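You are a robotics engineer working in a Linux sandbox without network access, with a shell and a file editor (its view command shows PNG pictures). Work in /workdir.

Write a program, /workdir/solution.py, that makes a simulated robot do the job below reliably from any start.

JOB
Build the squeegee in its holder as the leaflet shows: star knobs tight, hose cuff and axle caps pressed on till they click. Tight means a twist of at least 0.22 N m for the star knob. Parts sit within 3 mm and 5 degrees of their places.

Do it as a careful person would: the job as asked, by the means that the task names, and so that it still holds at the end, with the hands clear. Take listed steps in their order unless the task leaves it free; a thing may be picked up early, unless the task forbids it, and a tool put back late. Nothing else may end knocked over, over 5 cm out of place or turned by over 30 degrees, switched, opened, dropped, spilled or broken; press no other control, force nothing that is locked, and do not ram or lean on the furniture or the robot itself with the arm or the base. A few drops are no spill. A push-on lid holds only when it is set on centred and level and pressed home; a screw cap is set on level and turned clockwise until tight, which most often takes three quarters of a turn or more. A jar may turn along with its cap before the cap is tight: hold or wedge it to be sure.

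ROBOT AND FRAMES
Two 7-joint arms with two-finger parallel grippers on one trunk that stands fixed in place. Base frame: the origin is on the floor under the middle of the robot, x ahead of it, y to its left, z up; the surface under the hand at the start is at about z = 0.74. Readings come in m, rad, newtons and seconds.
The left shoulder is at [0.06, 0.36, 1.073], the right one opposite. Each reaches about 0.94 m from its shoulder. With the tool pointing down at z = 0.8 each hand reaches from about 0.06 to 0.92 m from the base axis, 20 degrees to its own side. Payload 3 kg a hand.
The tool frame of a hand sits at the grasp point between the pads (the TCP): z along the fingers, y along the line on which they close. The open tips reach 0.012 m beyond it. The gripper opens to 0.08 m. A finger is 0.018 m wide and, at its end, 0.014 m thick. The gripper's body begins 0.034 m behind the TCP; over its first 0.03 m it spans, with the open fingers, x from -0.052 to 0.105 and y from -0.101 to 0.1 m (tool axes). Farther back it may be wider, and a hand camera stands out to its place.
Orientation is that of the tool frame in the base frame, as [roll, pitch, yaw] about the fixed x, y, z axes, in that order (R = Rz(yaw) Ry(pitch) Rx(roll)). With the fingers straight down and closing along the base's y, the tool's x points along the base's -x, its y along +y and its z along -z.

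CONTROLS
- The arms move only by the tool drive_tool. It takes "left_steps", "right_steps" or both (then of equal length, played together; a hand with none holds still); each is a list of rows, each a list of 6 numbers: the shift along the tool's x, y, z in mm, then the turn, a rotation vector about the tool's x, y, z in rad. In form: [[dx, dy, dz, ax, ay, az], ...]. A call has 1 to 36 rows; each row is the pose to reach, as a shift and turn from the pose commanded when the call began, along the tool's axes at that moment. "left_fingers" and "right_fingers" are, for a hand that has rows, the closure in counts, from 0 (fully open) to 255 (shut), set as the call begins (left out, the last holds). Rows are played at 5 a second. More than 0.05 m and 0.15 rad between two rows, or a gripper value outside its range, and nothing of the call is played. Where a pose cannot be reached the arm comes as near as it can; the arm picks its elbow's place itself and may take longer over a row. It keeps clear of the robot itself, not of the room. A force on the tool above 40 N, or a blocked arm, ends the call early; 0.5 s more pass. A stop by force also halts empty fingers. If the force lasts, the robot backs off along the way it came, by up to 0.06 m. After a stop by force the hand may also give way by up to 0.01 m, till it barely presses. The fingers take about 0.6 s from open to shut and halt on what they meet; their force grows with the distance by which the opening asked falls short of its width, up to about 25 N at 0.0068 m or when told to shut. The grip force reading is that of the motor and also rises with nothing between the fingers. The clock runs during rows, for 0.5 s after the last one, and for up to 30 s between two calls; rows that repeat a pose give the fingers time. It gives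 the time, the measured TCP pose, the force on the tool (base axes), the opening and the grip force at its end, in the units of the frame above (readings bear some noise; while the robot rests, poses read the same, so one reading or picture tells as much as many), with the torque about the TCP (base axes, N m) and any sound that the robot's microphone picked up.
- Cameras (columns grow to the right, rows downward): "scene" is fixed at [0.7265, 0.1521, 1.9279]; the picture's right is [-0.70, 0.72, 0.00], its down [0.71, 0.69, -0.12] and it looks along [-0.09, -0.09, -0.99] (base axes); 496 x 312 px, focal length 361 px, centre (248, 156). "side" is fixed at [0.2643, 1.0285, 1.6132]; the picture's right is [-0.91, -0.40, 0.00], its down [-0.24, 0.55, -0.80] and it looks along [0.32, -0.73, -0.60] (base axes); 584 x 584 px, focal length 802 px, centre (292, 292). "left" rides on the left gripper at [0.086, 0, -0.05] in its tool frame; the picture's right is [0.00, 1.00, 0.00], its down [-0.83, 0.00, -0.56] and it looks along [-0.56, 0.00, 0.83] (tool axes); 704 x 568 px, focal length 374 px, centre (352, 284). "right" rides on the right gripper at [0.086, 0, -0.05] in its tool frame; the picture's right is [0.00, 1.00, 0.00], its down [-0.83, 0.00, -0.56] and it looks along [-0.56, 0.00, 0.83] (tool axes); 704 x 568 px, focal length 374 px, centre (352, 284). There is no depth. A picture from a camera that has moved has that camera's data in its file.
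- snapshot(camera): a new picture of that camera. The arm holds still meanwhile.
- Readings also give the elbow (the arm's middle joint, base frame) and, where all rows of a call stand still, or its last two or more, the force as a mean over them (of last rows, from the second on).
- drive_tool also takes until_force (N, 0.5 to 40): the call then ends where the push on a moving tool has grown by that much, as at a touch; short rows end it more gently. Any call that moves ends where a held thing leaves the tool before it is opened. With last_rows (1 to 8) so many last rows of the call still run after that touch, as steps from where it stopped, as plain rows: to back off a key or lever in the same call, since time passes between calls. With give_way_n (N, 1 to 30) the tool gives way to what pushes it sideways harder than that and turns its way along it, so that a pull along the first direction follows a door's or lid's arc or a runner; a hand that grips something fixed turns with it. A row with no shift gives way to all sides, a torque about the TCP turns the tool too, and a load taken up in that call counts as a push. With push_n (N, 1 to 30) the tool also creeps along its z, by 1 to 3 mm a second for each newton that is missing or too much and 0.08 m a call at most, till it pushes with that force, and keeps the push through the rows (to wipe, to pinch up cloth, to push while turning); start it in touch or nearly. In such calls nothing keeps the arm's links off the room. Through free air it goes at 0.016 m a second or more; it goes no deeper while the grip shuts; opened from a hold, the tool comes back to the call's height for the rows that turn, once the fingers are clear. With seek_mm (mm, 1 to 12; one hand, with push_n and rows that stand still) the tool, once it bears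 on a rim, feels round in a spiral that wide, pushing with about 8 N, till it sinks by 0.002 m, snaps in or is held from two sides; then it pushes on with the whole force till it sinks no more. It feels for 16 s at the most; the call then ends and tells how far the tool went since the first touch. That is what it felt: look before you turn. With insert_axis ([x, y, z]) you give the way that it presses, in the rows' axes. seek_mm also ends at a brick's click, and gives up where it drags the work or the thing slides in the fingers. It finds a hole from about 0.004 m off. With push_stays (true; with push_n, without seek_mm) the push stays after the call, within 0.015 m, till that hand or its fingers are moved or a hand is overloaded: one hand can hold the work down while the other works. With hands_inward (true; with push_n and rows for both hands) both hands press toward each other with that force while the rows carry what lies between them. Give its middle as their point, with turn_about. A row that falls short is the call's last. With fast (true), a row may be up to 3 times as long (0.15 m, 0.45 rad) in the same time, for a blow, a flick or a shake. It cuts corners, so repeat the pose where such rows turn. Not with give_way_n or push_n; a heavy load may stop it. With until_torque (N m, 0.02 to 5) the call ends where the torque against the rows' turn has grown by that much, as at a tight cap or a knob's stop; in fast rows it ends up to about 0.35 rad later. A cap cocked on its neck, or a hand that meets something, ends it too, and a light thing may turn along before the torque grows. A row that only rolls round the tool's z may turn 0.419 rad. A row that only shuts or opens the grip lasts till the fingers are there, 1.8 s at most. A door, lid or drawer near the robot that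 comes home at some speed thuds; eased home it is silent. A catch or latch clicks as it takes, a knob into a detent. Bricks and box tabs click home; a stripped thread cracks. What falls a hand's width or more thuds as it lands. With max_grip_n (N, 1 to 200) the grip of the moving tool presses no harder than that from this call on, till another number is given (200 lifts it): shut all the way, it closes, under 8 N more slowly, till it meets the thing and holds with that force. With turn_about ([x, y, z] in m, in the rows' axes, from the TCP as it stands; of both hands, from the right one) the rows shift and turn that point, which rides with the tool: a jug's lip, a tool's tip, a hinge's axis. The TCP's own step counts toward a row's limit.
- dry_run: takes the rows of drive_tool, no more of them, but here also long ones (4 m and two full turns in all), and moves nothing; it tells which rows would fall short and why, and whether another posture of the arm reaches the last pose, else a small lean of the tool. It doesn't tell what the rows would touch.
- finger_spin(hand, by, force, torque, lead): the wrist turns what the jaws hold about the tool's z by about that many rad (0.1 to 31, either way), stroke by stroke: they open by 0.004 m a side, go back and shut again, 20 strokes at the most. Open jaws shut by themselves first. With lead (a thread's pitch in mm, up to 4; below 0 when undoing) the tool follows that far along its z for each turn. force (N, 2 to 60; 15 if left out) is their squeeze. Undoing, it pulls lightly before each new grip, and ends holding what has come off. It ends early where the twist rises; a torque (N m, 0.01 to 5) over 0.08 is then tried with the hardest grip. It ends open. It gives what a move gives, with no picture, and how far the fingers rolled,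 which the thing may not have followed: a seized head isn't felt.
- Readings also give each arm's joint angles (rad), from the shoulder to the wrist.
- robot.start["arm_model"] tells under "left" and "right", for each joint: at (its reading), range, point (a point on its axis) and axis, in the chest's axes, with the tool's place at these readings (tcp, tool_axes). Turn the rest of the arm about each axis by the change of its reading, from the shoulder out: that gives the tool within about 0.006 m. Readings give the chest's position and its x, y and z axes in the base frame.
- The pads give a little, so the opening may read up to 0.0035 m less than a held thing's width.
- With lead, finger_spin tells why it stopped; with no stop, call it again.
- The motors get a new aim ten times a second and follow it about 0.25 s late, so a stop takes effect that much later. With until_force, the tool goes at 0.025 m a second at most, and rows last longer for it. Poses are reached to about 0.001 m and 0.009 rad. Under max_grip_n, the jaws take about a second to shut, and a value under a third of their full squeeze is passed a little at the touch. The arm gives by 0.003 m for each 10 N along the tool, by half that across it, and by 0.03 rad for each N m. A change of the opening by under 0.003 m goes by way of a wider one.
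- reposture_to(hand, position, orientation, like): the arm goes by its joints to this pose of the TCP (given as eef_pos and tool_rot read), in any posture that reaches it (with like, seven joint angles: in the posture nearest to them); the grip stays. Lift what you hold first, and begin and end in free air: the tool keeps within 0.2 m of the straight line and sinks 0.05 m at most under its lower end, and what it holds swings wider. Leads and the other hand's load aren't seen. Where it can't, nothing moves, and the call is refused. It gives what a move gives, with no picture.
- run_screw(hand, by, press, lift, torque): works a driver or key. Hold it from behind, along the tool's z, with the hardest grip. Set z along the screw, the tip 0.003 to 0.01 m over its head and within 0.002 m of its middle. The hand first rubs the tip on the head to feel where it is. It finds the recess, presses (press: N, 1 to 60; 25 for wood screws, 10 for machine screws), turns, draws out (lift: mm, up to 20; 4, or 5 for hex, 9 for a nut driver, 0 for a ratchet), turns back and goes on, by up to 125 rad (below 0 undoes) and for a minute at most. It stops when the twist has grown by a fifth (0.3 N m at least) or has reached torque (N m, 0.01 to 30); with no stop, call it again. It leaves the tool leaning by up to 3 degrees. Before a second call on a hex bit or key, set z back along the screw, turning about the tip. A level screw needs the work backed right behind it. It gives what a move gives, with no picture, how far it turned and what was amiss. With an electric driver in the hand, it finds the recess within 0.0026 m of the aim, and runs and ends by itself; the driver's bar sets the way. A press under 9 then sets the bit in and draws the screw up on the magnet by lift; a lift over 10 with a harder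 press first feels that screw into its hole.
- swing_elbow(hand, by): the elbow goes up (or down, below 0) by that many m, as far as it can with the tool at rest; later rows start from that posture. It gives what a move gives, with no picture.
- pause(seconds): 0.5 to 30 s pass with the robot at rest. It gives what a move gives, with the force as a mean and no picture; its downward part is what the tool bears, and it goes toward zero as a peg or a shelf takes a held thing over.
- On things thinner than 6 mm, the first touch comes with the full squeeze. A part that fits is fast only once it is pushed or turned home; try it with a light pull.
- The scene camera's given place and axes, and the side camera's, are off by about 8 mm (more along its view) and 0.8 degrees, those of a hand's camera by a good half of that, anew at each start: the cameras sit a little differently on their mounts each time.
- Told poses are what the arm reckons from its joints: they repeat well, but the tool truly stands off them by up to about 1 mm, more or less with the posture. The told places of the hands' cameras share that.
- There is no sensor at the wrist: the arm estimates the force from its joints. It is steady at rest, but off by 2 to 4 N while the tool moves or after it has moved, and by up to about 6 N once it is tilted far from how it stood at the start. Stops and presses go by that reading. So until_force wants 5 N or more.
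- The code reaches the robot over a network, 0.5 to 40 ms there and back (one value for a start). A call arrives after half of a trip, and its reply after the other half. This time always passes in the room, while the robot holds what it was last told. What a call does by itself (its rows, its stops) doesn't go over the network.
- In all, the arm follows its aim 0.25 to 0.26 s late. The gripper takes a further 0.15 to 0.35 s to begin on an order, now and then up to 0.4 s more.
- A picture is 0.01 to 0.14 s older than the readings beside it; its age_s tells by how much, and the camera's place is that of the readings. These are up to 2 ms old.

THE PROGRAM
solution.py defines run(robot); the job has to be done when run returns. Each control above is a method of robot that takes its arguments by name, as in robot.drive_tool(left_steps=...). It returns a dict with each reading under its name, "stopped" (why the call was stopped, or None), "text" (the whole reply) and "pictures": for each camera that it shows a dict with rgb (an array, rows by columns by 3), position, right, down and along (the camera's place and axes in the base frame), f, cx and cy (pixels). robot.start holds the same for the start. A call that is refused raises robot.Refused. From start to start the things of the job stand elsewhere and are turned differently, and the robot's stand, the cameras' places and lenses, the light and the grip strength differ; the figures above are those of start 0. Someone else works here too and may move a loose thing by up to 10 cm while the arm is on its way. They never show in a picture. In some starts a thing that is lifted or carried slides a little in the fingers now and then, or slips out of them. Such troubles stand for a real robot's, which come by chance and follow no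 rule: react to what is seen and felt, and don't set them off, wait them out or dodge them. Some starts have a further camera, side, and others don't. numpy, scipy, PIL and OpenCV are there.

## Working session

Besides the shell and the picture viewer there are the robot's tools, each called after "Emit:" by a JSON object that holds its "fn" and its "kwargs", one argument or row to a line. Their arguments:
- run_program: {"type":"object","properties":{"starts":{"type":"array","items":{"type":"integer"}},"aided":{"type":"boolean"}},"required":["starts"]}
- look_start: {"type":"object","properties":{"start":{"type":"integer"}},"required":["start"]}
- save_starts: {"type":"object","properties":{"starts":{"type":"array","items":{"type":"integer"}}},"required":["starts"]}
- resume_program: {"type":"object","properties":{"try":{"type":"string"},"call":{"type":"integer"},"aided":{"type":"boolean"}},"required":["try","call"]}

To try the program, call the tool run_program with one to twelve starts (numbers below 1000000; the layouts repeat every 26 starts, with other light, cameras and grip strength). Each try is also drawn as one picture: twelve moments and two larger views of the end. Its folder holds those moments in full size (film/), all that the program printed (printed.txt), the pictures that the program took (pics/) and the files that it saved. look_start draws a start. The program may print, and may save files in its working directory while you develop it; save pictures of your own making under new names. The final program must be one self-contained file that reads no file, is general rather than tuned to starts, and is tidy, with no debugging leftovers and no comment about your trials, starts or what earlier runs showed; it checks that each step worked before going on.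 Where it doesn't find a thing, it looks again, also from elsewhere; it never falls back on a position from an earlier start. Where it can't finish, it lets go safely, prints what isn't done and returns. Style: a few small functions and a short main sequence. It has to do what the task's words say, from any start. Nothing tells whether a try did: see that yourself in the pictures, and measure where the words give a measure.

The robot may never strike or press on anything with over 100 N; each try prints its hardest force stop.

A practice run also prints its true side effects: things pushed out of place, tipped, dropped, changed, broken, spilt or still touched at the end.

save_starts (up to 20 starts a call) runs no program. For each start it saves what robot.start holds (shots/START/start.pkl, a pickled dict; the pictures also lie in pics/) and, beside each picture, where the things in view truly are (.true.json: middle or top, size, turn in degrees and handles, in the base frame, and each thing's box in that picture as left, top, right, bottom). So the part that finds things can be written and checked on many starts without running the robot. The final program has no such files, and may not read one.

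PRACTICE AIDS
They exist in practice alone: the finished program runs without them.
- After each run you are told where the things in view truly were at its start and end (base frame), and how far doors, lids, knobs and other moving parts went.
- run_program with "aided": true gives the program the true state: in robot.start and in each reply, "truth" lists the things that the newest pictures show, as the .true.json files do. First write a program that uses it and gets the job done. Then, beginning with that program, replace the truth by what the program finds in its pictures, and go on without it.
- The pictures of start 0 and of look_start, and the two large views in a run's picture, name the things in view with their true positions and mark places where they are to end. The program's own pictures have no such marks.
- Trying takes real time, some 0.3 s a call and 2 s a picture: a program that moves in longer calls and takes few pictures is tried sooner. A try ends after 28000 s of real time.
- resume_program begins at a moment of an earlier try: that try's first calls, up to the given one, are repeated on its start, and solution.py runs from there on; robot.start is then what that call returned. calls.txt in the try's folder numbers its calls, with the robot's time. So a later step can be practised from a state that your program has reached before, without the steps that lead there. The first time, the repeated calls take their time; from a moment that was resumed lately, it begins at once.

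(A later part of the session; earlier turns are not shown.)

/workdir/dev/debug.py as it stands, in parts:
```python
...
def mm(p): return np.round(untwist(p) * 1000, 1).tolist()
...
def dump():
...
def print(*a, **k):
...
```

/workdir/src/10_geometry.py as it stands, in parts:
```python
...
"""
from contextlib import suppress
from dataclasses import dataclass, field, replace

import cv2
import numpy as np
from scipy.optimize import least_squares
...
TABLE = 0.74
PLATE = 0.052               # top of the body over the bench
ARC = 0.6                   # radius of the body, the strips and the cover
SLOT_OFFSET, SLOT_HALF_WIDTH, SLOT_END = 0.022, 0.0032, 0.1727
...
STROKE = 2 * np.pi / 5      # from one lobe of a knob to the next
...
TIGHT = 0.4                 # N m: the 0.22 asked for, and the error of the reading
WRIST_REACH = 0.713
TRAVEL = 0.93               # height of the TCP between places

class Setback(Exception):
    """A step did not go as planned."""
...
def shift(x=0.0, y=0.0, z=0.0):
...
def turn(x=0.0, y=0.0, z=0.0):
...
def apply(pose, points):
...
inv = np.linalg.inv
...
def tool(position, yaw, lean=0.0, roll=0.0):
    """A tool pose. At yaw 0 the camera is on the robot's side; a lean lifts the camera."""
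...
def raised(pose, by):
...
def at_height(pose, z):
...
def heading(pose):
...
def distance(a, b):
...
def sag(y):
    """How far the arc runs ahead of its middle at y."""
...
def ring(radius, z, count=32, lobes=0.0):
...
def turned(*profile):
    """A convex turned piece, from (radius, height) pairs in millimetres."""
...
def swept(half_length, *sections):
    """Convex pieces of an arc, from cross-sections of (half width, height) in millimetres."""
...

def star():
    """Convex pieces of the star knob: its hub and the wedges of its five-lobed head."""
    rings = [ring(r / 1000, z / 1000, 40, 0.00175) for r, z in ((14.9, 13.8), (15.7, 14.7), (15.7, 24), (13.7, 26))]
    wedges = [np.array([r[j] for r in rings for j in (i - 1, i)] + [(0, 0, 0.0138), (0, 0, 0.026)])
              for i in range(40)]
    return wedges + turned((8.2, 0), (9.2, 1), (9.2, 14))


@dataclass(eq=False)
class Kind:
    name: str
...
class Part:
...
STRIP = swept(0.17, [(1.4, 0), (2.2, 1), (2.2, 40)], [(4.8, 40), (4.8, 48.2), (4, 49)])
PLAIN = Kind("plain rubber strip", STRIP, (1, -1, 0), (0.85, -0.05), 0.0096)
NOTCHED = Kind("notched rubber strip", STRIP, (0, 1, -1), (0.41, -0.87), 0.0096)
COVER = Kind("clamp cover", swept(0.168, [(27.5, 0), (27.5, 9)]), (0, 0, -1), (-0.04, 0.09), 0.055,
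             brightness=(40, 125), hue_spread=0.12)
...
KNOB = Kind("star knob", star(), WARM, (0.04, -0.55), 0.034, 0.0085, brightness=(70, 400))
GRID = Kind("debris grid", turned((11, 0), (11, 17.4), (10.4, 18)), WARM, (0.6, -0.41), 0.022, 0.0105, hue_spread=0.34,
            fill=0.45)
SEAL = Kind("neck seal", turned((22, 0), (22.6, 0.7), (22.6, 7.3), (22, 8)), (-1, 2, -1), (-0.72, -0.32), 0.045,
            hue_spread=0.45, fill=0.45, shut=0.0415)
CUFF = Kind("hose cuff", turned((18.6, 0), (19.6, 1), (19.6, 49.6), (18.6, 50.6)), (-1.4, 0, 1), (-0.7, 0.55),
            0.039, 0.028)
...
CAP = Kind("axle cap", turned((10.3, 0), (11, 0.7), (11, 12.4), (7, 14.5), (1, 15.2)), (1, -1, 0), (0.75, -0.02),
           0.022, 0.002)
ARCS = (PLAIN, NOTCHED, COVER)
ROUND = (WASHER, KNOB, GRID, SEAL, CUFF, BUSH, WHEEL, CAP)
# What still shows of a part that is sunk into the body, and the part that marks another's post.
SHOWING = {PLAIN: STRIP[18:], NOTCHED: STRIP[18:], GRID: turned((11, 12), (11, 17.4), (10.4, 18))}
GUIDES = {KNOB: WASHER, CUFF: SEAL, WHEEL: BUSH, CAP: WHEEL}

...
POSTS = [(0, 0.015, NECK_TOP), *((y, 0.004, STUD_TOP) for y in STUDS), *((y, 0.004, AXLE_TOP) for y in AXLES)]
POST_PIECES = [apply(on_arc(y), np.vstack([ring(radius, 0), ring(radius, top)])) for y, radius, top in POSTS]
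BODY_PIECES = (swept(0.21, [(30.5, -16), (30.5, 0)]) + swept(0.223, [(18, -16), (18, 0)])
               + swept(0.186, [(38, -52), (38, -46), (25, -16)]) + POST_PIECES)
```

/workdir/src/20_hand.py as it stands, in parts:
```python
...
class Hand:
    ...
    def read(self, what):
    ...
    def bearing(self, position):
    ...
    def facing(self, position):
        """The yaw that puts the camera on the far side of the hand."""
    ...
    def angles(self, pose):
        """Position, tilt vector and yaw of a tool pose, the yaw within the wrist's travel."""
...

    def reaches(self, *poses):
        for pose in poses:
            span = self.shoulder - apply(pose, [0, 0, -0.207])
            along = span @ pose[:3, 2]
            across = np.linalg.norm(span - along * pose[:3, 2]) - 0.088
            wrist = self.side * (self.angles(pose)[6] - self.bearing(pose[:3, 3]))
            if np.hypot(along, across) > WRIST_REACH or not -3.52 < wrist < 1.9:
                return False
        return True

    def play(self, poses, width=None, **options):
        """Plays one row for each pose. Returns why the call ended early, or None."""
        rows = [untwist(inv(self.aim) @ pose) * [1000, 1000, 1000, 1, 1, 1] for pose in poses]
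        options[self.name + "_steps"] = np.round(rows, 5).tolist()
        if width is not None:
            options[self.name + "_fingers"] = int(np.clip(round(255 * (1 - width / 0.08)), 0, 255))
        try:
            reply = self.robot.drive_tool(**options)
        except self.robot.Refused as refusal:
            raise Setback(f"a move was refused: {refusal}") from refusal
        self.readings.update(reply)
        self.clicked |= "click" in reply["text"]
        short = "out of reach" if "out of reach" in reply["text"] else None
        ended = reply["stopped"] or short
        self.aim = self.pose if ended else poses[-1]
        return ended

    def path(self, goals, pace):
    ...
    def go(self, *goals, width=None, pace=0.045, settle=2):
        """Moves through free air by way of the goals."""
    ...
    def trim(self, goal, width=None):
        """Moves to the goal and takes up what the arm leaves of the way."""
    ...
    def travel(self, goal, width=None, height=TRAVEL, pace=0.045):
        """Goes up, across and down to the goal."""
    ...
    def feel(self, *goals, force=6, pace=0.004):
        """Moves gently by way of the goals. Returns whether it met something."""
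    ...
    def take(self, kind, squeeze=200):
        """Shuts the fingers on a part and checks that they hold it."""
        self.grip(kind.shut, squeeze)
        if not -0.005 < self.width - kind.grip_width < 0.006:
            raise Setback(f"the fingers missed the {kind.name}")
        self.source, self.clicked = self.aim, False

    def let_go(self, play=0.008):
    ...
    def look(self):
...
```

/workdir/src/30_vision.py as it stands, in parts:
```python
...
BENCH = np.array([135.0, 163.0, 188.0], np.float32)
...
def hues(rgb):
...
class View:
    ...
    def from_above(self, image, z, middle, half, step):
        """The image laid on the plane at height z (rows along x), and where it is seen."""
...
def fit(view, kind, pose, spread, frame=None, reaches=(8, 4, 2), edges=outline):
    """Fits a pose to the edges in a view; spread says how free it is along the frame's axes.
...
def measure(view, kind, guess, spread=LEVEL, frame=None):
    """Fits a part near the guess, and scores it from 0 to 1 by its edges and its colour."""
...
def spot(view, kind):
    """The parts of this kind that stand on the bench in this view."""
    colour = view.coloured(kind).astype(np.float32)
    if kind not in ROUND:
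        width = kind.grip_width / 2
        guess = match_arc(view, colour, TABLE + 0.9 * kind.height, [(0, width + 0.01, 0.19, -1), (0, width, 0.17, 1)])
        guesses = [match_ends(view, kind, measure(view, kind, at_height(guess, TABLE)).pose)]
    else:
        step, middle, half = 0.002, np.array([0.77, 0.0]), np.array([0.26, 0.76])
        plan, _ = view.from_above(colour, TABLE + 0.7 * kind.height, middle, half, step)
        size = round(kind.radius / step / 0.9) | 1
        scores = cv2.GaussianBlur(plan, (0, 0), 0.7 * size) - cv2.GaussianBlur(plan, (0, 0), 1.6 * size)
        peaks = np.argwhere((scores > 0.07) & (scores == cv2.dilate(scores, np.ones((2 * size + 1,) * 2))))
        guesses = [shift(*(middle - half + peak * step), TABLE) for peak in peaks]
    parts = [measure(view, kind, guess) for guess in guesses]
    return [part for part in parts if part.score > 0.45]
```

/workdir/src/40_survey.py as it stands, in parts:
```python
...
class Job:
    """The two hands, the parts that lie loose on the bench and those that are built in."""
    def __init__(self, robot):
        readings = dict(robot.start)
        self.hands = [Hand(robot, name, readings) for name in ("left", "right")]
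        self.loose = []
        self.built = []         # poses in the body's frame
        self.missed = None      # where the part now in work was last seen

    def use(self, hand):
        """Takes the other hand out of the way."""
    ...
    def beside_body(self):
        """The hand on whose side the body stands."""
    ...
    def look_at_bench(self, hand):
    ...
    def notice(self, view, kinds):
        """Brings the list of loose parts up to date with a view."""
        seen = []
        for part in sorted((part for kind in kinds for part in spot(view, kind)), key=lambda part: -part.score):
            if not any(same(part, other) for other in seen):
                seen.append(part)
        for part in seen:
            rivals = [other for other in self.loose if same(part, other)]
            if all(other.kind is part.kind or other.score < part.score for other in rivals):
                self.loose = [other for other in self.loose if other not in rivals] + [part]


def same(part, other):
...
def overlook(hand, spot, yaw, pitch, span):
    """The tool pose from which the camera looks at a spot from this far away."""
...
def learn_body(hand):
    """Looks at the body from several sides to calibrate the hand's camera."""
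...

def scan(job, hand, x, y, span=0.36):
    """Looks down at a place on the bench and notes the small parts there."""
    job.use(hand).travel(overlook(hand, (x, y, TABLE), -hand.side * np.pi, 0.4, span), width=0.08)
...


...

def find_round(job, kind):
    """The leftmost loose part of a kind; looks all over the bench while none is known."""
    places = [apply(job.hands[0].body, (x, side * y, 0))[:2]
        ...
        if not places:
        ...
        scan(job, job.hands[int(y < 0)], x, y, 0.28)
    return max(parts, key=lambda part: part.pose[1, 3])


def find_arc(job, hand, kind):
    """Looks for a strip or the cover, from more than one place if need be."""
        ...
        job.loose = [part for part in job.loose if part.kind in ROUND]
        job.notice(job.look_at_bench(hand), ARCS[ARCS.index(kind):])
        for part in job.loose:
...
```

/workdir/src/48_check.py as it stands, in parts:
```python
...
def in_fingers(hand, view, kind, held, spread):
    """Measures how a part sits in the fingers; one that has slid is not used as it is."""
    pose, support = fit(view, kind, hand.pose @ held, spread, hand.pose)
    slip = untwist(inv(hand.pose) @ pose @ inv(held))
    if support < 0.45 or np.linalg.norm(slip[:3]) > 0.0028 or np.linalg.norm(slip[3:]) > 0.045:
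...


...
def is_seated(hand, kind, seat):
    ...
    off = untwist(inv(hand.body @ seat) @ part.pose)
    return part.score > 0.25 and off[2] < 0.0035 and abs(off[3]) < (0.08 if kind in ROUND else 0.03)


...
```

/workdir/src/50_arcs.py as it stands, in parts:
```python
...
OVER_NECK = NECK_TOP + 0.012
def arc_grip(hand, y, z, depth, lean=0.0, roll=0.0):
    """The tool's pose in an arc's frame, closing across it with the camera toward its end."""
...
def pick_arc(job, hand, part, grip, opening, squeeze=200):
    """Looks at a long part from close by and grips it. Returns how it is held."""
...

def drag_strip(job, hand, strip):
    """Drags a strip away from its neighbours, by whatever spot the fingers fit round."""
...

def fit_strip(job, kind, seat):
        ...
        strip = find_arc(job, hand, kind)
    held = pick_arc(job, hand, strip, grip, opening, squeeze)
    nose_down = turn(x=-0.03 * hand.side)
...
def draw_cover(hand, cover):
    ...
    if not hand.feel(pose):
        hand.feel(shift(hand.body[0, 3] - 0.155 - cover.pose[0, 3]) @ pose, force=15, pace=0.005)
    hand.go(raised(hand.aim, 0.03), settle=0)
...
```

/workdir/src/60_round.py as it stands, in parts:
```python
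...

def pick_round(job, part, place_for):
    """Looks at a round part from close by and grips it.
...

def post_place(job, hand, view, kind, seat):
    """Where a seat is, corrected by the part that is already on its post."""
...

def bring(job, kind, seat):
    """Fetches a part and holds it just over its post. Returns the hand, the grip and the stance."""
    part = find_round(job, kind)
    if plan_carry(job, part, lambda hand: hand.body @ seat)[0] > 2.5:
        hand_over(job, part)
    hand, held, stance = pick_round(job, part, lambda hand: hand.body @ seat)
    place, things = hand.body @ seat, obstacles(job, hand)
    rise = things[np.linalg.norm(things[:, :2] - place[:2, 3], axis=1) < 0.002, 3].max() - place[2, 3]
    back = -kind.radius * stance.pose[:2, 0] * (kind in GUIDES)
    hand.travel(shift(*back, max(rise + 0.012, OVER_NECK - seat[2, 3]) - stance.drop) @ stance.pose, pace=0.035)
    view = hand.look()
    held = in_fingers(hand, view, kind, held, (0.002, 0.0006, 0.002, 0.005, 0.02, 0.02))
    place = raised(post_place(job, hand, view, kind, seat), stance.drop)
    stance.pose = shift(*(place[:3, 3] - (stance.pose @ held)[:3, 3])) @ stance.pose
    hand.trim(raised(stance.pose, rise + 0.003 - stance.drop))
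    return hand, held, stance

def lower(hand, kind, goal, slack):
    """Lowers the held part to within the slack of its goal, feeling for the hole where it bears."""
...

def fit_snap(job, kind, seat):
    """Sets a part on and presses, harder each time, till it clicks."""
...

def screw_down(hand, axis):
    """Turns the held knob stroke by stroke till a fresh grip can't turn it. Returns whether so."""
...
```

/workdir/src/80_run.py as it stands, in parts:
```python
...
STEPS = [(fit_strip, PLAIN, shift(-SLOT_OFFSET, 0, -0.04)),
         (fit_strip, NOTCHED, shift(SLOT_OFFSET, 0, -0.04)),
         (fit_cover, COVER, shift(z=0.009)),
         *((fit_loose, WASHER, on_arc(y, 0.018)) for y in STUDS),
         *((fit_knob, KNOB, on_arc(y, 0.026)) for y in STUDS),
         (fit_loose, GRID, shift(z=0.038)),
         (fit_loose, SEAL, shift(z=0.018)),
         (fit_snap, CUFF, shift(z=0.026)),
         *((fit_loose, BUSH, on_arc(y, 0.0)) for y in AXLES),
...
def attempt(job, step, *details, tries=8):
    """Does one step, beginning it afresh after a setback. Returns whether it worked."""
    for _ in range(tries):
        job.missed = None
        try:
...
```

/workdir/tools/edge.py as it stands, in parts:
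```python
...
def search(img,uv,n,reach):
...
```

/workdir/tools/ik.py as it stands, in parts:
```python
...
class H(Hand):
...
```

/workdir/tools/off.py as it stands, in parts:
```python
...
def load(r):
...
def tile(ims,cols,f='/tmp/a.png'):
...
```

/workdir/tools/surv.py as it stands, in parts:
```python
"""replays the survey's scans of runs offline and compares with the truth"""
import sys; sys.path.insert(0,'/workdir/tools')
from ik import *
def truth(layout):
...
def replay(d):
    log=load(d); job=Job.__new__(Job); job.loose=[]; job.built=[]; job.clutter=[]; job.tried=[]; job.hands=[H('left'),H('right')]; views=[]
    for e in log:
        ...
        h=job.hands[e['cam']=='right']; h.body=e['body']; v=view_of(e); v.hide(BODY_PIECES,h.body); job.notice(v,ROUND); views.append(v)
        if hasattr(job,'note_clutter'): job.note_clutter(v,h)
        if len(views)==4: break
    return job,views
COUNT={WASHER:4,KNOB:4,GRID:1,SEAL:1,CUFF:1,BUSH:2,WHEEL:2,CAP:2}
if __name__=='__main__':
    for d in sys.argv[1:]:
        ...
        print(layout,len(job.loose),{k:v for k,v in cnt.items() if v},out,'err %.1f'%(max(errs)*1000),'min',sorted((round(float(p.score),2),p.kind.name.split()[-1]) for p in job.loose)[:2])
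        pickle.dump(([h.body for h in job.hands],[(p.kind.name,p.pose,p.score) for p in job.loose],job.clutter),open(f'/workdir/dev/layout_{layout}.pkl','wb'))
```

```bash
cd /workdir && cp -r src /tmp/src_old && cat > src/45_plan.py <<'E'


# ---------------------------------------------------------------- choosing a grip

LEANS = np.arange(0.1, 0.91, 0.1)
YAWS = np.arange(-12, 13) * np.pi / 12
# Ways to grip a part: play of the fingers, length of a level slide in, how far they stop short, cost.
WAYS_IN = [(0.016, 0, 0, 0), (0.008, 0, 0, 0.3), (0.005, 0, 0, 0.9),
           (0.014, 0.04, 0, 1.0), (0.008, 0.04, 0, 1.3), (0.008, 0.04, 0.003, 2.2)]


class Relief:
    """The height of a set of convex pieces over the whole bench, on a grid of 1 mm."""

    CORNER, SIZE = np.array([0.35, -0.85]), np.array([800, 1700])

    def __init__(self, pieces):
        self.tops = {0: np.full(self.SIZE, TABLE, np.float32)}
        for corners in sorted(pieces, key=lambda corners: corners[:, 2].max()):
            cv2.fillConvexPoly(self.tops[0], cv2.convexHull(np.column_stack(self.cells(corners)[::-1])),
                               corners[:, 2].max())

    def cells(self, points):
        return tuple(np.clip((points[:, :2] - self.CORNER) * 1000 + 0.5, 0, self.SIZE - 1).astype(np.int32).T)

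    def rise(self, points, margin):
        """How far the points have to rise to be over all that is within the margin, in mm."""
        if margin not in self.tops:
            shape = cv2.MORPH_ELLIPSE if margin < 7 else cv2.MORPH_RECT
            self.tops[margin] = cv2.dilate(self.tops[0], cv2.getStructuringElement(shape, (2 * margin + 1,) * 2))
        return np.max(self.tops[margin][self.cells(points)] - points[:, 2], initial=-1)

    def crowding(self, points):
        """What it costs to bring the points down this near to things."""
        costs = ((5, 0), (3, 0.3), (2, 0.8), (1, 1.6))
        return next((cost for margin, cost in costs if self.rise(points, margin) < -0.001), np.inf)

    def roomiest(self, moves, points):
        """The first of the moves that gives the points ample room on the bench, or else most room."""
        room = cv2.distanceTransform(np.uint8(self.tops[0] < TABLE + 0.001), cv2.DIST_L2, 5)
        return max(moves, key=lambda move: min(room[self.cells(apply(move, points))].min(), 55))


def obstacles(job, hand, but=None, below=np.inf):
    """The relief of all that stands on the bench; what begins above a height is left out."""
    placed = [(BODY_PIECES, hand.body), *((part.kind.pieces, hand.body @ part.pose) for part in job.built),
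              *((part.kind.pieces, part.pose) for part in job.loose if part is not but)]
    pieces = [apply(pose, piece) for pieces, pose in placed for piece in pieces]
    return Relief([piece for piece in pieces if piece[:, 2].min() < below] + job.leaflet)


@cache
def hand_points(opening):
    """Points on the lower part of a hand, in the tool frame."""
    a = opening * 500
    slabs = [(-9, 9, a, a + 13.5, z) for z in (12, 8, 4, 0, -3, -6)]
    slabs += [(-10, 10, a + 8, a + min(8.5 - 0.84 * z, 27), z) for z in (-10, -14, -18, -22, -26, -30)]
    slabs += [(-x, x, 0, 101, z) for x, z in ((16, -34), (17.5, -39), (19, -44), (21, -50), (25, -58), (30, -66))]
    slabs += [(-52, -30, 0, 16, -44), (72, 105, 0, 20, -47)]
    return np.array([(x, side * y, z) for x0, x1, y0, y1, z in slabs for side in (-1, 1)
                     for x in np.linspace(x0, x1, 6) for y in np.linspace(y0, y1, int((y1 - y0) / 4) + 2)]) / 1000


def round_grip(kind, place, yaw, lean):
    """The tool pose with the middle of the pads on the axis of a part that stands at this place."""
    height = kind.grip_height + 0.009 * (np.cos(lean) + np.sin(lean))
    return tool(place[:3, 3] + [0, 0, height], yaw, lean) @ shift(z=-0.003)


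def backed(pose, by):
    """A leaning tool pose, drawn back level."""
    return shift(*-by * pose[:2, 2] / np.linalg.norm(pose[:2, 2])) @ pose


@dataclass
class Stance:
    """A way to have the fingers round a part."""
    cost: float = np.inf
    pose: np.ndarray = None
    opening: float = 0.0
    slide: float = 0.0      # the level way in, to a part under the body's edge
    drop: float = 0.0       # how high over its place a part is let go


def grips(hand, kind, place, lean, yaws):
    """The grips at these yaws from facing the place that the hand reaches, with their costs."""
    poses = [(round_grip(kind, place, hand.facing(place[:3, 3]) + yaw, lean), 0.3 * (1 - np.cos(yaw))) for yaw in yaws]
    return [(pose, cost) for pose, cost in poses if hand.reaches(pose)]


class Planner:
    """Chooses how one hand picks a loose part up and sets it down."""

    def __init__(self, job, hand, part):
        self.hand, self.part, self.tried = hand, part, job.tried
        self.relief, self.floor = obstacles(job, hand, part), obstacles(job, hand, part, below=TABLE + 0.02)

    def way_in(self, pose, opening, slide):
        """What it costs to bring the hand to a pose, and to take the part out the same way."""
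        own = apply(self.part.pose, ring(self.part.kind.radius - 0.003, self.part.kind.height))
        points = np.vstack([apply(pose, hand_points(opening)), own])
        back = (backed(pose, slide) - pose)[:3, 3]
        cost = self.relief.crowding(points + back)
        if slide and cost < np.inf:
            points = np.vstack([points + share * back for share in np.arange(0, 1, 0.15)])
            low = points[:, 2] < TABLE + PLATE - PLATE_THICKNESS - 0.002
            cost = max(cost, self.floor.crowding(points[low]), self.relief.crowding(points[~low]))
        return cost

    def pick(self, lean):
        kind, place, yaws, best = self.part.kind, self.part.pose, YAWS, Stance()
        if kind is KNOB:
            yaws = heading(place) - np.pi / 2 - self.hand.facing(place[:3, 3]) + np.arange(10) * np.pi / 5
        for (play, slide, short, extra), (pose, cost) in product(WAYS_IN, grips(self.hand, kind, place, lean, yaws)):
            cost += extra + sum(abs(pose - other).max() < 0.15 for other in self.tried)
            if cost < best.cost:
                cost += self.way_in(backed(pose, short), kind.grip_width + play, slide)
            if cost < best.cost:
                best = Stance(cost, backed(pose, short), kind.grip_width + play, slide)
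        return best

    def put(self, place, lean):
        kind, best = self.part.kind, Stance()
        drops = (0,) if kind in (KNOB, SEAL, CUFF, CAP) else (0, 0.004, 0.008, 0.012)
        yaws, swings = YAWS, [0]
        if kind is KNOB and place[2, 3] > TABLE:
            yaws, swings = np.arange(0, 1.3, 0.05), np.linspace(0, -STROKE, 4)
        for drop, (pose, cost) in product(drops, grips(self.hand, kind, place, lean, yaws)):
            poses = [raised(place @ turn(z=swing) @ inv(place) @ pose, drop) for swing in swings]
            cost += 60 * drop
            if cost < best.cost and self.hand.reaches(*poses):
                points = hand_points(kind.grip_width + 0.006)
                cost += self.relief.crowding(np.vstack([apply(pose, points) for pose in poses]))
                if cost < best.cost:
                    best = Stance(cost, poses[0], drop=drop)
        return best


def plan_carry(job, part, place_for):
    """The cost of carrying a part to a place, with the best hand and lean for it."""
    best = (np.inf, None, None)
    for hand in job.hands:
        planner = Planner(job, hand, part)
        for lean in LEANS:
            cost = lean
            if cost < best[0]:
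                cost += planner.pick(lean).cost
            if cost < best[0]:
                cost += planner.put(place_for(hand), lean).cost
            if cost < best[0]:
                best = (cost, hand, lean)
    return best


def free_place(job, but):
    """The emptiest place on the bench that both hands reach."""
    x = job.hands[0].body[0, 3]
    places = [shift(x - back, y, TABLE) for back in (0.15, 0.13, 0.17) for y in (0, 0.03, -0.03, 0.06, -0.06, 0.1, -0.1)]
    return obstacles(job, job.hands[0], but).roomiest(places, np.zeros((1, 3)))
E
python3 - <<'E'
p='/workdir/src/10_geometry.py'; s=open(p).read()
s=s.replace("from dataclasses import dataclass, field, replace\n","from dataclasses import dataclass, field, replace\nfrom functools import cache\nfrom itertools import product\n")
s=s.replace("PLATE = 0.052               # top of the body over the bench\n","PLATE, PLATE_THICKNESS = 0.052, 0.016   # the top of the body over the bench\n")
s=s.replace("""BODY_PIECES = (swept(0.21, [(30.5, -16), (30.5, 0)]) + swept(0.223, [(18, -16), (18, 0)])
               + swept(0.186, [(38, -52), (38, -46), (25, -16)]) + POST_PIECES)""","""BODY_PIECES = (slab(0.21, 30.5, 0.223, 17, -16, 0) + POST_PIECES
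               + slab(0.186, 38.6, 0.1985, 27, -52, -46) + swept(0.172, [(25, -46), (25, -16)]))""")
s=s.replace('''def star():''','''def slab(half_length, half_width, tip, tip_width, *heights):
    """Convex pieces of a flat arc with chamfered ends."""
    ends = [np.array([(sag(y) + side * w / 1000, end * y, z / 1000) for side in (-1, 1) for z in heights
                      for y, w in ((half_length, half_width), (tip, tip_width))]) for end in (-1, 1)]
    return swept(half_length, [(half_width, z) for z in heights]) + ends


def star():''')
open(p,'w').write(s)
p='/workdir/src/20_hand.py'; s=open(p).read()
old=s[s.index("    def reaches(self"):s.index("    def play(self")]
new='''    def reaches(self, *poses):
        """Whether the arm is long enough for the poses, and its last two joints have the travel."""
        for pose in poses:
            span = self.shoulder - apply(pose, [0, 0, -0.207])
            along = span @ pose[:3, 2]
            across = np.linalg.norm(span - along * pose[:3, 2]) - 0.088
            length = np.hypot(along, across)
            if not 0.25 < length < WRIST_REACH:
                return False
            bend = np.arctan2(across, -along) - np.arccos((length ** 2 + FOREARM ** 2 - UPPER_ARM ** 2) / (2 * length * FOREARM))
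            roll = self.side * (self.angles(pose)[6] - self.bearing(pose[:3, 3]))
            if bend < -0.33 or not -3.52 < roll < 1.9:
                return False
        return True

'''
s=s.replace(old,new)
s=s.replace('''        self.clicked |= "click" in reply["text"]
''','''        self.clicked |= bool(re.search(r"heard:.*(click|snap)", reply["text"]))
''')
open(p,'w').write(s)
p='/workdir/src/10_geometry.py'; s=open(p).read()
s=s.replace("WRIST_REACH = 0.713\n","UPPER_ARM, FOREARM, WRIST_REACH = 0.3266, 0.3928, 0.713\n").replace('"""\nfrom contextlib','"""\nimport re\nfrom contextlib')
open(p,'w').write(s)
E
grep -h "heard" runs/020_start0/trace.txt | cut -c1-400 | tail -3; python3 -c "import sys; print(sys.version)"
```

```text
[773 c393 v75 1689] r put_back>feel 4  {'until_force': 30} p [0.8074, -0.0499, 0.8667] miss [0.2, 0.2, 0.2, 0.1, 2.2, 0.1] F [-0.7, -1.0, -0.2] T [-0.09, 0.23, 0.08] w 0.0384 24.8 heard: pop
[809 c411 v78 1765] r fit_snap>feel 14  {'until_force': 12} p [0.8034, -0.0506, 0.8593] miss [0.0, 0.4, 19.1, 0.9, -0.7, 1.6] F [0.4, 1.9, 2.0] T [-0.26, -0.09, 0.07] w 0.0384 24.9 heard: snap | stopped in row 7 (right hand): the force on the tool changed by as much as was asked; the commanded pose now lies on the row's line, as far along as the tool got
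[823 c416 v78 1833] r put_back>feel 14  {'until_force': 15} p [0.804, -0.0506, 0.8997] miss [0.5, 0.0, -0.3, 0.1, 2.2, -0.9] F [0.5, 0.8, -0.8] T [-0.11, -0.11, 0.01] w 0.0384 25.0 heard: pop
3.13.15 (main, Aug  5 2026, 12:25:43) [GCC 15.3.0]
```

```bash
cd /workdir && python3 - <<'E'
p='/workdir/src/40_survey.py'; s=open(p).read()
s=s.replace('''        self.missed = None      # where the part now in work was last seen
''','''        self.leaflet = []       # convex pieces
        self.missed = None      # where the part now in work was last seen
        self.tried = []         # the poses in which it could not be gripped
''')
s=s.replace('''            if all(other.kind is part.kind or other.score < part.score for other in rivals):
''','''            if all(other.score < part.score + 0.2 * (other.kind is part.kind) for other in rivals):
''')
old=s[s.index("def scan(job"):s.index("def find_round")]
new='''def leaflet_pieces(view, body):
    """Steps that rise from the foot of the leaflet, if it is seen behind the body."""
    step, middle, half = 0.005, body[:2, 3] + [0.22, 0], np.array([0.16, 0.4])
    plan, seen = view.from_above(cv2.blur(view.rgb, (3, 3)), TABLE, middle, half, step)
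    other = np.uint8(seen & (np.linalg.norm(hues(plan) - hues(BENCH), axis=-1) > 0.13))
    patches = cv2.findContours(other, cv2.RETR_EXTERNAL, cv2.CHAIN_APPROX_SIMPLE)[0]
    feet = [middle - half + patch[:, 0, ::-1] * step for patch in patches if np.ptp(patch[:, 0, 0]) * step > 0.12]
    return [np.c_[foot + [back - step, 0], np.full(len(foot), TABLE + 0.02 + 2.7 * back)]
            for foot in feet for back in np.arange(0, 0.08, 0.008)]


def scan(job, hand, x, y, span):
    """Looks down at a place on the bench and notes the small parts there."""
    job.use(hand).travel(overlook(hand, (x, y, TABLE), -hand.side * np.pi, 0.4, span), width=0.08)
    view = job.look_at_bench(hand)
    job.notice(view, ROUND)
    return view


def survey(job):
    for hand in job.hands[::-1]:
        learn_body(job.use(hand))
        for x, y, span in ((0.02, 0.13, 0.36), (0, 0.45, 0.36), (-0.13, 0.33, 0.33)):
            job.leaflet += leaflet_pieces(scan(job, hand, *apply(hand.body, (x, hand.side * y, 0))[:2], span), hand.body)


'''
s=s.replace(old,new)
s=s.replace('''        job.notice(job.look_at_bench(hand), ARCS[ARCS.index(kind):])''','''        job.notice(job.look_at_bench(hand), ARCS[ARCS.index(kind):] + ROUND)''')
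open(p,'w').write(s)
p='/workdir/src/30_vision.py'; s=open(p).read()
s=s.replace("if part.score > 0.45]","if part.score > 0.35]")
open(p,'w').write(s)
p='/workdir/tools/surv.py'; s=open(p).read()
s=s.replace("job.clutter=[]","job.leaflet=[]").replace("        if hasattr(job,'note_clutter'): job.note_clutter(v,h)\n","        job.leaflet+=leaflet_pieces(v,h.body)\n").replace("job.clutter)","job.leaflet)").replace("if len(views)==4: break","if len(views)==(4 if int(os.path.basename(d)[:3])<=20 else 6): break")
open(p,'w').write(s)
E
cat > /tmp/s5.py <<'E'
import sys; sys.path.insert(0,'/workdir/tools')
from surv import *
ims=[]
for d in sorted(glob.glob('/workdir/runs/020_*')):
    job,views=replay(d); layout=int(d.split('start')[1])%26
    pickle.dump(([h.body for h in job.hands],[(p.kind.name,p.pose,p.score) for p in job.loose],job.leaflet),open(f'/workdir/dev/layout_{layout}.pkl','wb'))
    r=obstacles(job,job.hands[0]); im=np.uint8(np.clip((r.tops[0]-TABLE)*2500+40*(r.tops[0]>TABLE+.001),0,255))[150:,200:-200][::-1,::-1]
    im=cv2.resize(im,None,fx=.33,fy=.33,interpolation=cv2.INTER_AREA); cv2.putText(im,f'{layout} n={len(job.loose)}',(4,16),0,.5,255,1); ims.append(np.pad(im,1,constant_values=128))
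tile(ims,3)
E
python3 /tmp/s5.py
```

```text
(no output)
```

View /tmp/a.png

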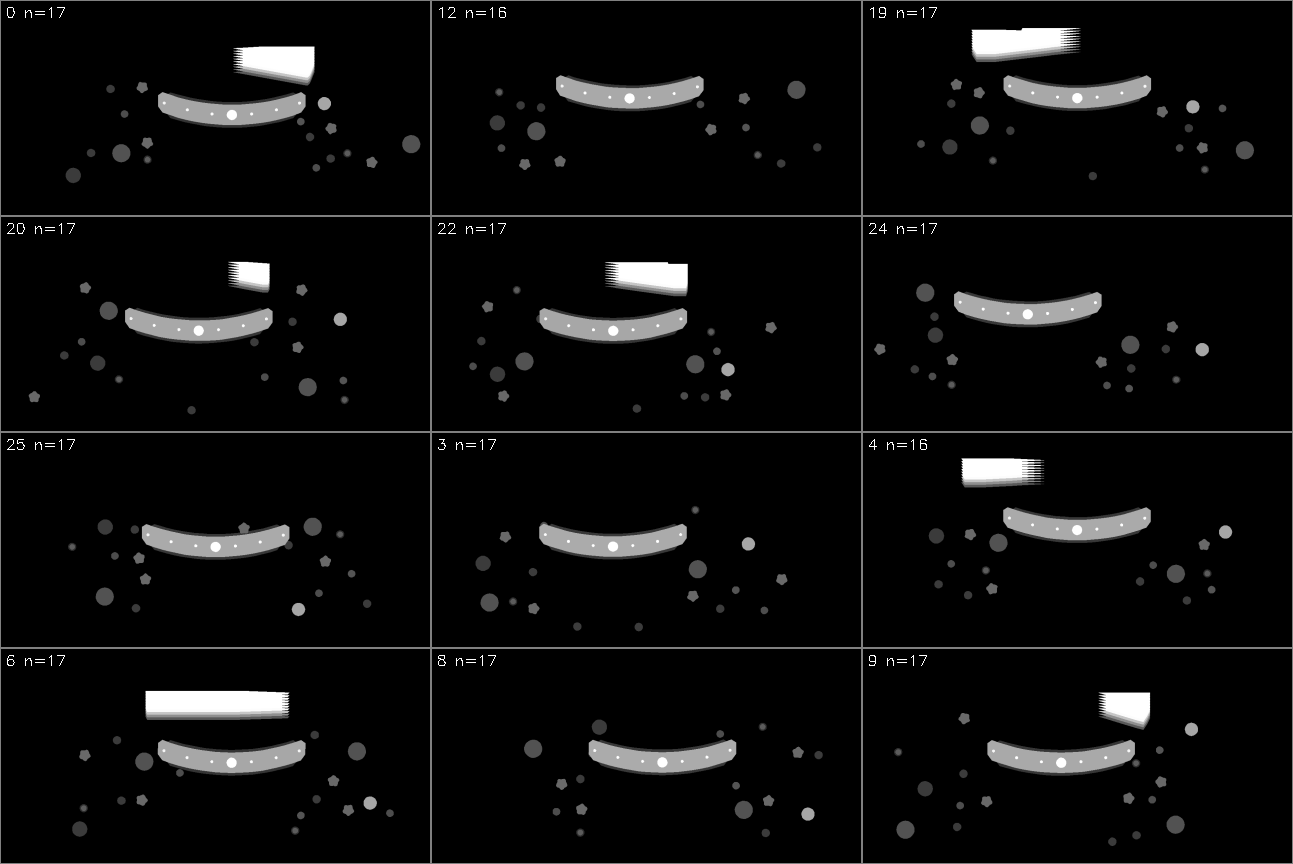

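```bash
cd /workdir && python3 - <<'E'
p='/workdir/src/60_round.py'; s=open(p).read()
old=s[s.index("def pick_round"):s.index("def post_place")]
new='''def approach(planner, stance, back, height):
    """Brings the hand at least this high over a stance, and clear of all that is near."""
    hand, pose = planner.hand, backed(stance.pose, stance.slide + back)
    pose = raised(pose, max(planner.relief.rise(apply(pose, hand_points(stance.opening)), 6) + 0.006, height))
    if abs(at_height(hand.aim, pose[2, 3]) - pose).max() > 0.012:
        hand.travel(pose, width=stance.opening)
    hand.trim(pose, width=stance.opening)


def look_closely(job, planner, stance):
    """Measures a loose part and its neighbours, from further back where the body hides it."""
    part = planner.part
    part.score = 0
    for back in (0, 0.04, 0.08):
        approach(planner, stance, back, 0.045)
        job.notice(job.look_at_bench(planner.hand), ROUND)
        for other in job.loose:
            if other is not part and other.kind is part.kind and distance(other.pose, part.pose) < part.kind.radius:
                return other
    job.loose = [other for other in job.loose if other is not part]
    raise Setback(f"a {part.kind.name} is not where it was")


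def grasp(hand, kind, stance):
    """Brings the fingers round a part, grips it and takes it out from under the body's edge."""
    entry = backed(stance.pose, stance.slide)
    try:
        for goal in (entry, stance.pose) if stance.slide else (entry,):
            if hand.feel(goal) and distance(hand.pose, goal) > 0.003:
                raise Setback(f"the fingers struck something by the {kind.name}")
        hand.take(kind)
        hand.source = entry
        return hand.pose
    finally:
        if stance.slide:
            hand.feel(raised(hand.aim, 0.001), raised(at_height(entry, hand.aim[2, 3]), 0.001), force=15)


def pick_round(job, part, place_for):
    """Picks a round part up. Returns the hand, how it holds the part, and its stance at the part's place."""
    kind, job.missed = part.kind, part.pose[:2, 3]
    cost, hand, lean = plan_carry(job, part, place_for)
    if cost == np.inf:
        raise Setback(f"the hands can't get at a {kind.name}")
    planner = Planner(job, job.use(hand), part)
    planner = Planner(job, hand, look_closely(job, planner, planner.pick(lean)))
    part, pick, put = planner.part, planner.pick(lean), planner.put(place_for(hand), lean)
    if pick.cost + put.cost == np.inf:
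        raise Setback(f"the fingers don't fit round a {kind.name}")
    approach(planner, pick, 0, kind.height - kind.grip_height + 0.004)
    job.tried.append(pick.pose)
    gripped = grasp(hand, kind, pick)
    job.loose.remove(part)
    if kind is not KNOB:
        part.pose = shift(*part.pose[:3, 3]) @ turn(z=np.arctan2(-gripped[0, 1], gripped[1, 1]))
    held = inv(gripped) @ at_height(part.pose, TABLE)
    return hand, shift(y=-held[1, 3]) @ held, put


def hand_over(job, part):
    """Moves a part to the middle of the bench, where both hands reach it. Returns it as it then lies."""
    place = free_place(job, part)
    hand, held, stance = pick_round(job, part, lambda hand: place)
    hand.travel(raised(stance.pose, 0.01), height=CARRY, pace=0.035)
    hand.feel(raised(stance.pose, 0.0005), pace=0.002)
    job.loose.append(Part(part.kind, at_height(hand.pose @ held, TABLE)))
    hand.let_go()
    return job.loose[-1]


def choose(job, kind, seat):
    """The part of this kind that is easiest to bring to the seat; an awkward one is first set out."""
    cost, part = min(((plan_carry(job, part, lambda hand: hand.body @ seat)[0], part) for part in find_round(job, kind)),
                     key=lambda choice: choice[0])
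    direct = cost < 2.5
    if not direct:
        spare = plan_carry(job, part, lambda hand, place=free_place(job, part): place)[0]
        direct = cost < spare + 0.5
        if spare == np.inf and not direct:
            others = [other for other in job.loose if other is not part and distance(other.pose, part.pose) < 0.11]
            if others:
                hand_over(job, min(others, key=lambda other: distance(other.pose, part.pose)))
    return part if direct else hand_over(job, part)


'''
s=s.replace(old,new)
old=s[s.index("def bring"):s.index("def lower")]
new='''def bring(job, kind, seat):
    """Fetches a part and holds it just over its post. Returns the hand, the grip and the stance."""
    hand, held, stance = pick_round(job, choose(job, kind, seat), lambda hand: hand.body @ seat)
    rise = next(top for y, _, top in POSTS if abs(y - seat[1, 3]) < 0.01) - seat[2, 3]
    over = raised(stance.pose, max(rise + 0.012, OVER_NECK - seat[2, 3]) - stance.drop)
    hand.travel(backed(over, kind.radius * (kind in GUIDES)), height=CARRY, pace=0.035)
    view = hand.look()
    held = in_fingers(hand, view, kind, held, (0.002, 0.0006, 0.002, 0.005, 0.02, 0.02))
    place = raised(post_place(job, hand, view, kind, seat), stance.drop)
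    stance.pose = shift(*(place[:3, 3] - (stance.pose @ held)[:3, 3])) @ stance.pose
    hand.trim(raised(stance.pose, rise + 0.003 - stance.drop))
    return hand, held, stance


'''
s=s.replace(old,new)
old=s[s.index("def fit_snap"):s.index("def screw_down")]
new='''def fit_seal(job, kind, seat):
    """The seal is oval in the grip: the fingers ease off over the neck, and then press it home."""
    hand, _, stance = bring(job, kind, seat)
    hand.grip(0.0425)
    hand.feel(stance.pose, pace=0.002)
    hand.let_go(0.008)
    for _ in range(2):
        if is_seated(hand, kind, seat):
            return
        hand.go(raised(stance.pose, 0.04), width=0.035)
        hand.feel(raised(stance.pose, 0.006), force=8, pace=0.002)
        hand.go(raised(stance.pose, 0.05), width=0.05)
    if not is_seated(hand, kind, seat):
        raise Setback("the seal did not go home")


def fit_snap(job, kind, seat):
    """Sets a part on and presses, harder each time, till it clicks."""
    hand, _, stance = bring(job, kind, seat)
    lower(hand, kind, stance.pose, 0.007)
    for force in (12, 20, 28):
        hand.feel(raised(hand.aim, -0.03), force=force, pace=0.0015)
        if hand.clicked:
            return hand.let_go()
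    raise Setback(f"the {kind.name} did not click")


'''
s=s.replace(old,new)
open(p,'w').write(s)

p='/workdir/src/10_geometry.py'; s=open(p).read()
s=s.replace("TRAVEL = 0.93               # height of the TCP between places","TRAVEL, CARRY = 0.93, 0.9   # heights of the TCP between places")
s=s.replace("shut=0.0415","shut=0.038")
s=s.replace('''# What still shows of a part that is sunk into the body, and the part that marks another's post.
SHOWING = {PLAIN: STRIP[18:], NOTCHED: STRIP[18:], GRID: turned((11, 12), (11, 17.4), (10.4, 18))}
''','''# A part's shape in the grip, what shows of one that is sunk into the body, and which marks another's post.
SQUEEZED = {SEAL: [piece * [1.13, 0.86, 1] for piece in SEAL.pieces]}
SHOWING = {PLAIN: STRIP[18:], NOTCHED: STRIP[18:], GRID: turned((11, 13), (11, 17.4), (10.4, 18))}
''')
s=s.replace("@dataclass(eq=False)\nclass Part:","@dataclass(eq=False)\nclass Part:")
open(p,'w').write(s)

p='/workdir/src/48_check.py'; s=open(p).read()
s=s.replace('''    pose, support = fit(view, kind, hand.pose @ held, spread, hand.pose)
''','''    kind = replace(kind, pieces=SQUEEZED.get(kind, kind.pieces))
    pose, support = fit(view, kind, hand.pose @ held, spread, hand.pose)
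''')
s=s.replace('''    return part.score > 0.25 and off[2] < 0.0035 and abs(off[3]) < (0.08 if kind in ROUND else 0.03)
''','''    least, slack = (0.15, 0.0075) if kind is GRID else (0.25, 0.0035)
    return part.score > least and off[2] < slack and abs(off[3]) < (0.08 if kind in ROUND else 0.03)
''')
open(p,'w').write(s)

p='/workdir/src/20_hand.py'; s=open(p).read()
s=s.replace("if not -0.005 < self.width - kind.grip_width < 0.006:","if not (kind.shut or kind.grip_width) - 0.005 < self.width < kind.grip_width + 0.006:")
open(p,'w').write(s)

p='/workdir/src/40_survey.py'; s=open(p).read()
s=s.replace('''        seen = []
        for part in sorted((part for kind in kinds for part in spot(view, kind)), key=lambda part: -part.score):
            if not any(same(part, other) for other in seen):
''','''        found = [part for kind in kinds for part in spot(view, kind)]
        found += [measure(view, part.kind, part.pose) for part in self.loose if part.kind in kinds]
        seen = []
        for part in sorted(found, key=lambda part: -part.score):
            if part.score > 0.35 and not any(same(part, other) for other in seen):
''')
s=s.replace('"""The leftmost loose part of a kind; looks','"""The loose parts of a kind; looks').replace("    return max(parts, key=lambda part: part.pose[1, 3])\n","    return parts\n")
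open(p,'w').write(s)
p='/workdir/src/30_vision.py'; s=open(p).read()
s=s.replace('''    parts = [measure(view, kind, guess) for guess in guesses]
    return [part for part in parts if part.score > 0.35]''','''    return [measure(view, kind, guess) for guess in guesses]''')
s=s.replace('"""The parts of this kind that stand on the bench in this view."""','"""What may be parts of this kind that stand on the bench in this view."""')
open(p,'w').write(s)

p='/workdir/src/50_arcs.py'; s=open(p).read()
old=s[s.index("def drag_strip"):s.index("    held = pick_arc(job, hand, strip, grip, opening, squeeze)")]
new='''def drag_strip(job, hand, strip, wanted):
    """Drags a strip to where the wanted grip is free and in reach, by whatever spot the fingers fit round."""
    relief = obstacles(job, hand)
    grips = [arc_grip(hand, y, 0.0445, 0.008) for y in sorted(np.linspace(-0.174, 0.174, 31), key=abs)]
    grip = min(grips, key=lambda grip: relief.crowding(apply(strip.pose @ grip, hand_points(0.018))))
    back = np.clip(hand.body[0, 3] - 0.232 - strip.pose[0, 3], -0.04, 0)
    moves = [shift(x, y) for x in np.arange(back, 0.061, 0.01) for y in (0, 0.03, -0.03)]
    moves = [move for move in moves if hand.reaches(move @ strip.pose @ wanted)] or moves
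    move = relief.roomiest(moves, apply(strip.pose, np.vstack(STRIP)))
    pick_arc(job, hand, strip, grip, 0.018)
    hand.go(move @ raised(hand.aim, 0.001), pace=0.01)
    hand.let_go()


def fit_strip(job, kind, seat):
    """Lowers a strip into its slot, one end first. A far slot needs a slanting grip."""
    hand = job.beside_body()
    grip, opening, short, squeeze = arc_grip(hand, 0.098, 0.0445, 0.008), 0.022, 0.001, 200
    if not hand.reaches(hand.body @ seat @ grip):
        grip, opening, short, squeeze = arc_grip(hand, 0.098, 0.0445, 0.0092, roll=0.7), 0.028, 0.016, 12
    strip = find_arc(job, hand, kind)
    crowded = obstacles(job, hand).crowding(apply(strip.pose @ grip, hand_points(opening))) == np.inf
    if crowded or not hand.reaches(strip.pose @ grip):
        drag_strip(job, hand, strip, grip)
        strip = find_arc(job, hand, kind)
'''
s=s.replace(old,new).replace("force=15, pace=0.005","force=20, pace=0.005")
open(p,'w').write(s)

p='/workdir/src/80_run.py'; s=open(p).read()
s=s.replace("(fit_loose, SEAL,","(fit_seal, SEAL,").replace("shift(z=0.026))","shift(z=0.0267))")
s=s.replace('''    """Does one step, beginning it afresh after a setback. Returns whether it worked."""
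''','''    """Does one step, beginning it afresh after a setback. Returns whether it worked."""
    job.tried = []
''')
open(p,'w').write(s)
E
cat > tools/plans.py <<'E'
"""plans every round part of every layout offline"""
import sys,time; sys.path.insert(0,'/workdir/tools')
from surv import *
def job_of(L):
    job=Job.__new__(Job); job.built=[]; job.tried=[]; f=f'/workdir/dev/layout_{L}.pkl'
    if os.path.exists(f):
        bodies,loose,job.leaflet=pickle.load(open(f,'rb')); job.loose=[Part(KINDS[n],p,s) for n,p,s in loose]
    else:
        T=truth(L); c=[t for t in T if t['name']=='clamp cover'][0]['centre']
        bodies=[shift(.8546 if c[0]>.75 else .8046,round(c[1]/.05)*.05,TABLE+PLATE)]*2; job.leaflet=[]
        job.loose=[Part(KINDS[t['name']],shift(*t['centre'][:2],TABLE)@turn(z=np.radians(t.get('yaw') or 0))) for t in T if KINDS[t['name']] in ROUND]
    job.hands=[H(n,b) for n,b in zip(('left','right'),bodies)]
    return job
if __name__=='__main__':
  for L in map(int,sys.argv[1:]):
    job=job_of(L); t0=time.time(); out=[]; body=job.hands[0].body
    for step,kind,seat in STEPS:
        parts=[p for p in job.loose if p.kind is kind]
        if kind in ROUND and parts:
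            plans=[(plan_carry(job,p,lambda h:h.body@seat),p) for p in parts]; (cost,hand,lean),part=min(plans,key=lambda x:x[0][0]); tag=''
            if cost>2.5:
                fp=free_place(job,part); c2,h2,l2=plan_carry(job,part,lambda h:fp)
                if not cost<c2+.5:
                    tag='HO'; s=h2 and Planner(job,h2,part).pick(l2); rel=np.round((inv(body)@part.pose)[:2,3]*1000).astype(int); rel[0]-=sag(rel[1]/1000)*1000 if abs(rel[1])<300 else 0
                    part.pose=fp; c3=plan_carry(job,part,lambda h:h.body@seat)[0]
                    if c2>1.5 or c3>1.5: out.append(f"{kind.name.split()[-1]}{rel.tolist()} HO {c2:.1f}"+(f" l{l2:.1f} o{(s.opening-kind.grip_width)*1000:.0f} s{s.slide}" if h2 else '')+f" then {c3:.1f}")
                    else: out.append('ho')
            if not tag and cost>1.5:
                pl=Planner(job,hand,part); s=pl.pick(lean); u=pl.put(hand.body@seat,lean); rel=np.round((inv(body)@part.pose)[:2,3]*1000).astype(int); rel[0]-=sag(rel[1]/1000)*1000 if abs(rel[1])<300 else 0
                out.append(f"{kind.name.split()[-1]}{rel.tolist()} {cost:.1f} l{lean:.1f} o{(s.opening-kind.grip_width)*1000:.0f} s{s.slide} put{u.cost:.1f}")
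            job.loose.remove(part)
        job.built.append(Part(kind,seat))
    print(L,f'{time.time()-t0:.0f}s',' | '.join(out),flush=True)
E
python3 tools/plans.py 0 3 4 6 8 9 > /tmp/p1.txt 2>&1 & python3 tools/plans.py 12 19 20 22 24 25 > /tmp/p2.txt 2>&1; wait; cat /tmp/p1.txt /tmp/p2.txt
```

```text
0 3s ho | ho
3 3s bush[56, -250] HO inf then 0.2 | ho | cap[25, 209] HO inf then 0.2
4 3s ho | seal[-18, 426] HO 0.1 l0.1 o16 s0 then inf
6 4s washer[29, -252] HO inf then 0.1 | ho | ho
8 5s washer[-11, 212] HO inf then 0.1 | seal[76, 190] HO inf then 0.1 | cap[59, -176] HO inf then 0.1
9 2s ho
12 3s seal[-76, 400] HO 0.1 l0.1 o16 s0 then inf
19 3s ho | seal[-148, 386] HO 0.1 l0.1 o16 s0 then inf
20 3s ho
22 4s washer[-6, 221] 1.9 l0.7 o14 s0.04 put0.0 | ho
24 3s knob[-36, -438] HO 0.1 l0.1 o16 s0 then inf | ho | wheel[65, 311] HO inf then 1.3 | ho
25 4s washer[-36, -221] 1.5 l0.5 o14 s0.04 put0.0 | knob[50, -86] HO inf then 0.1
```

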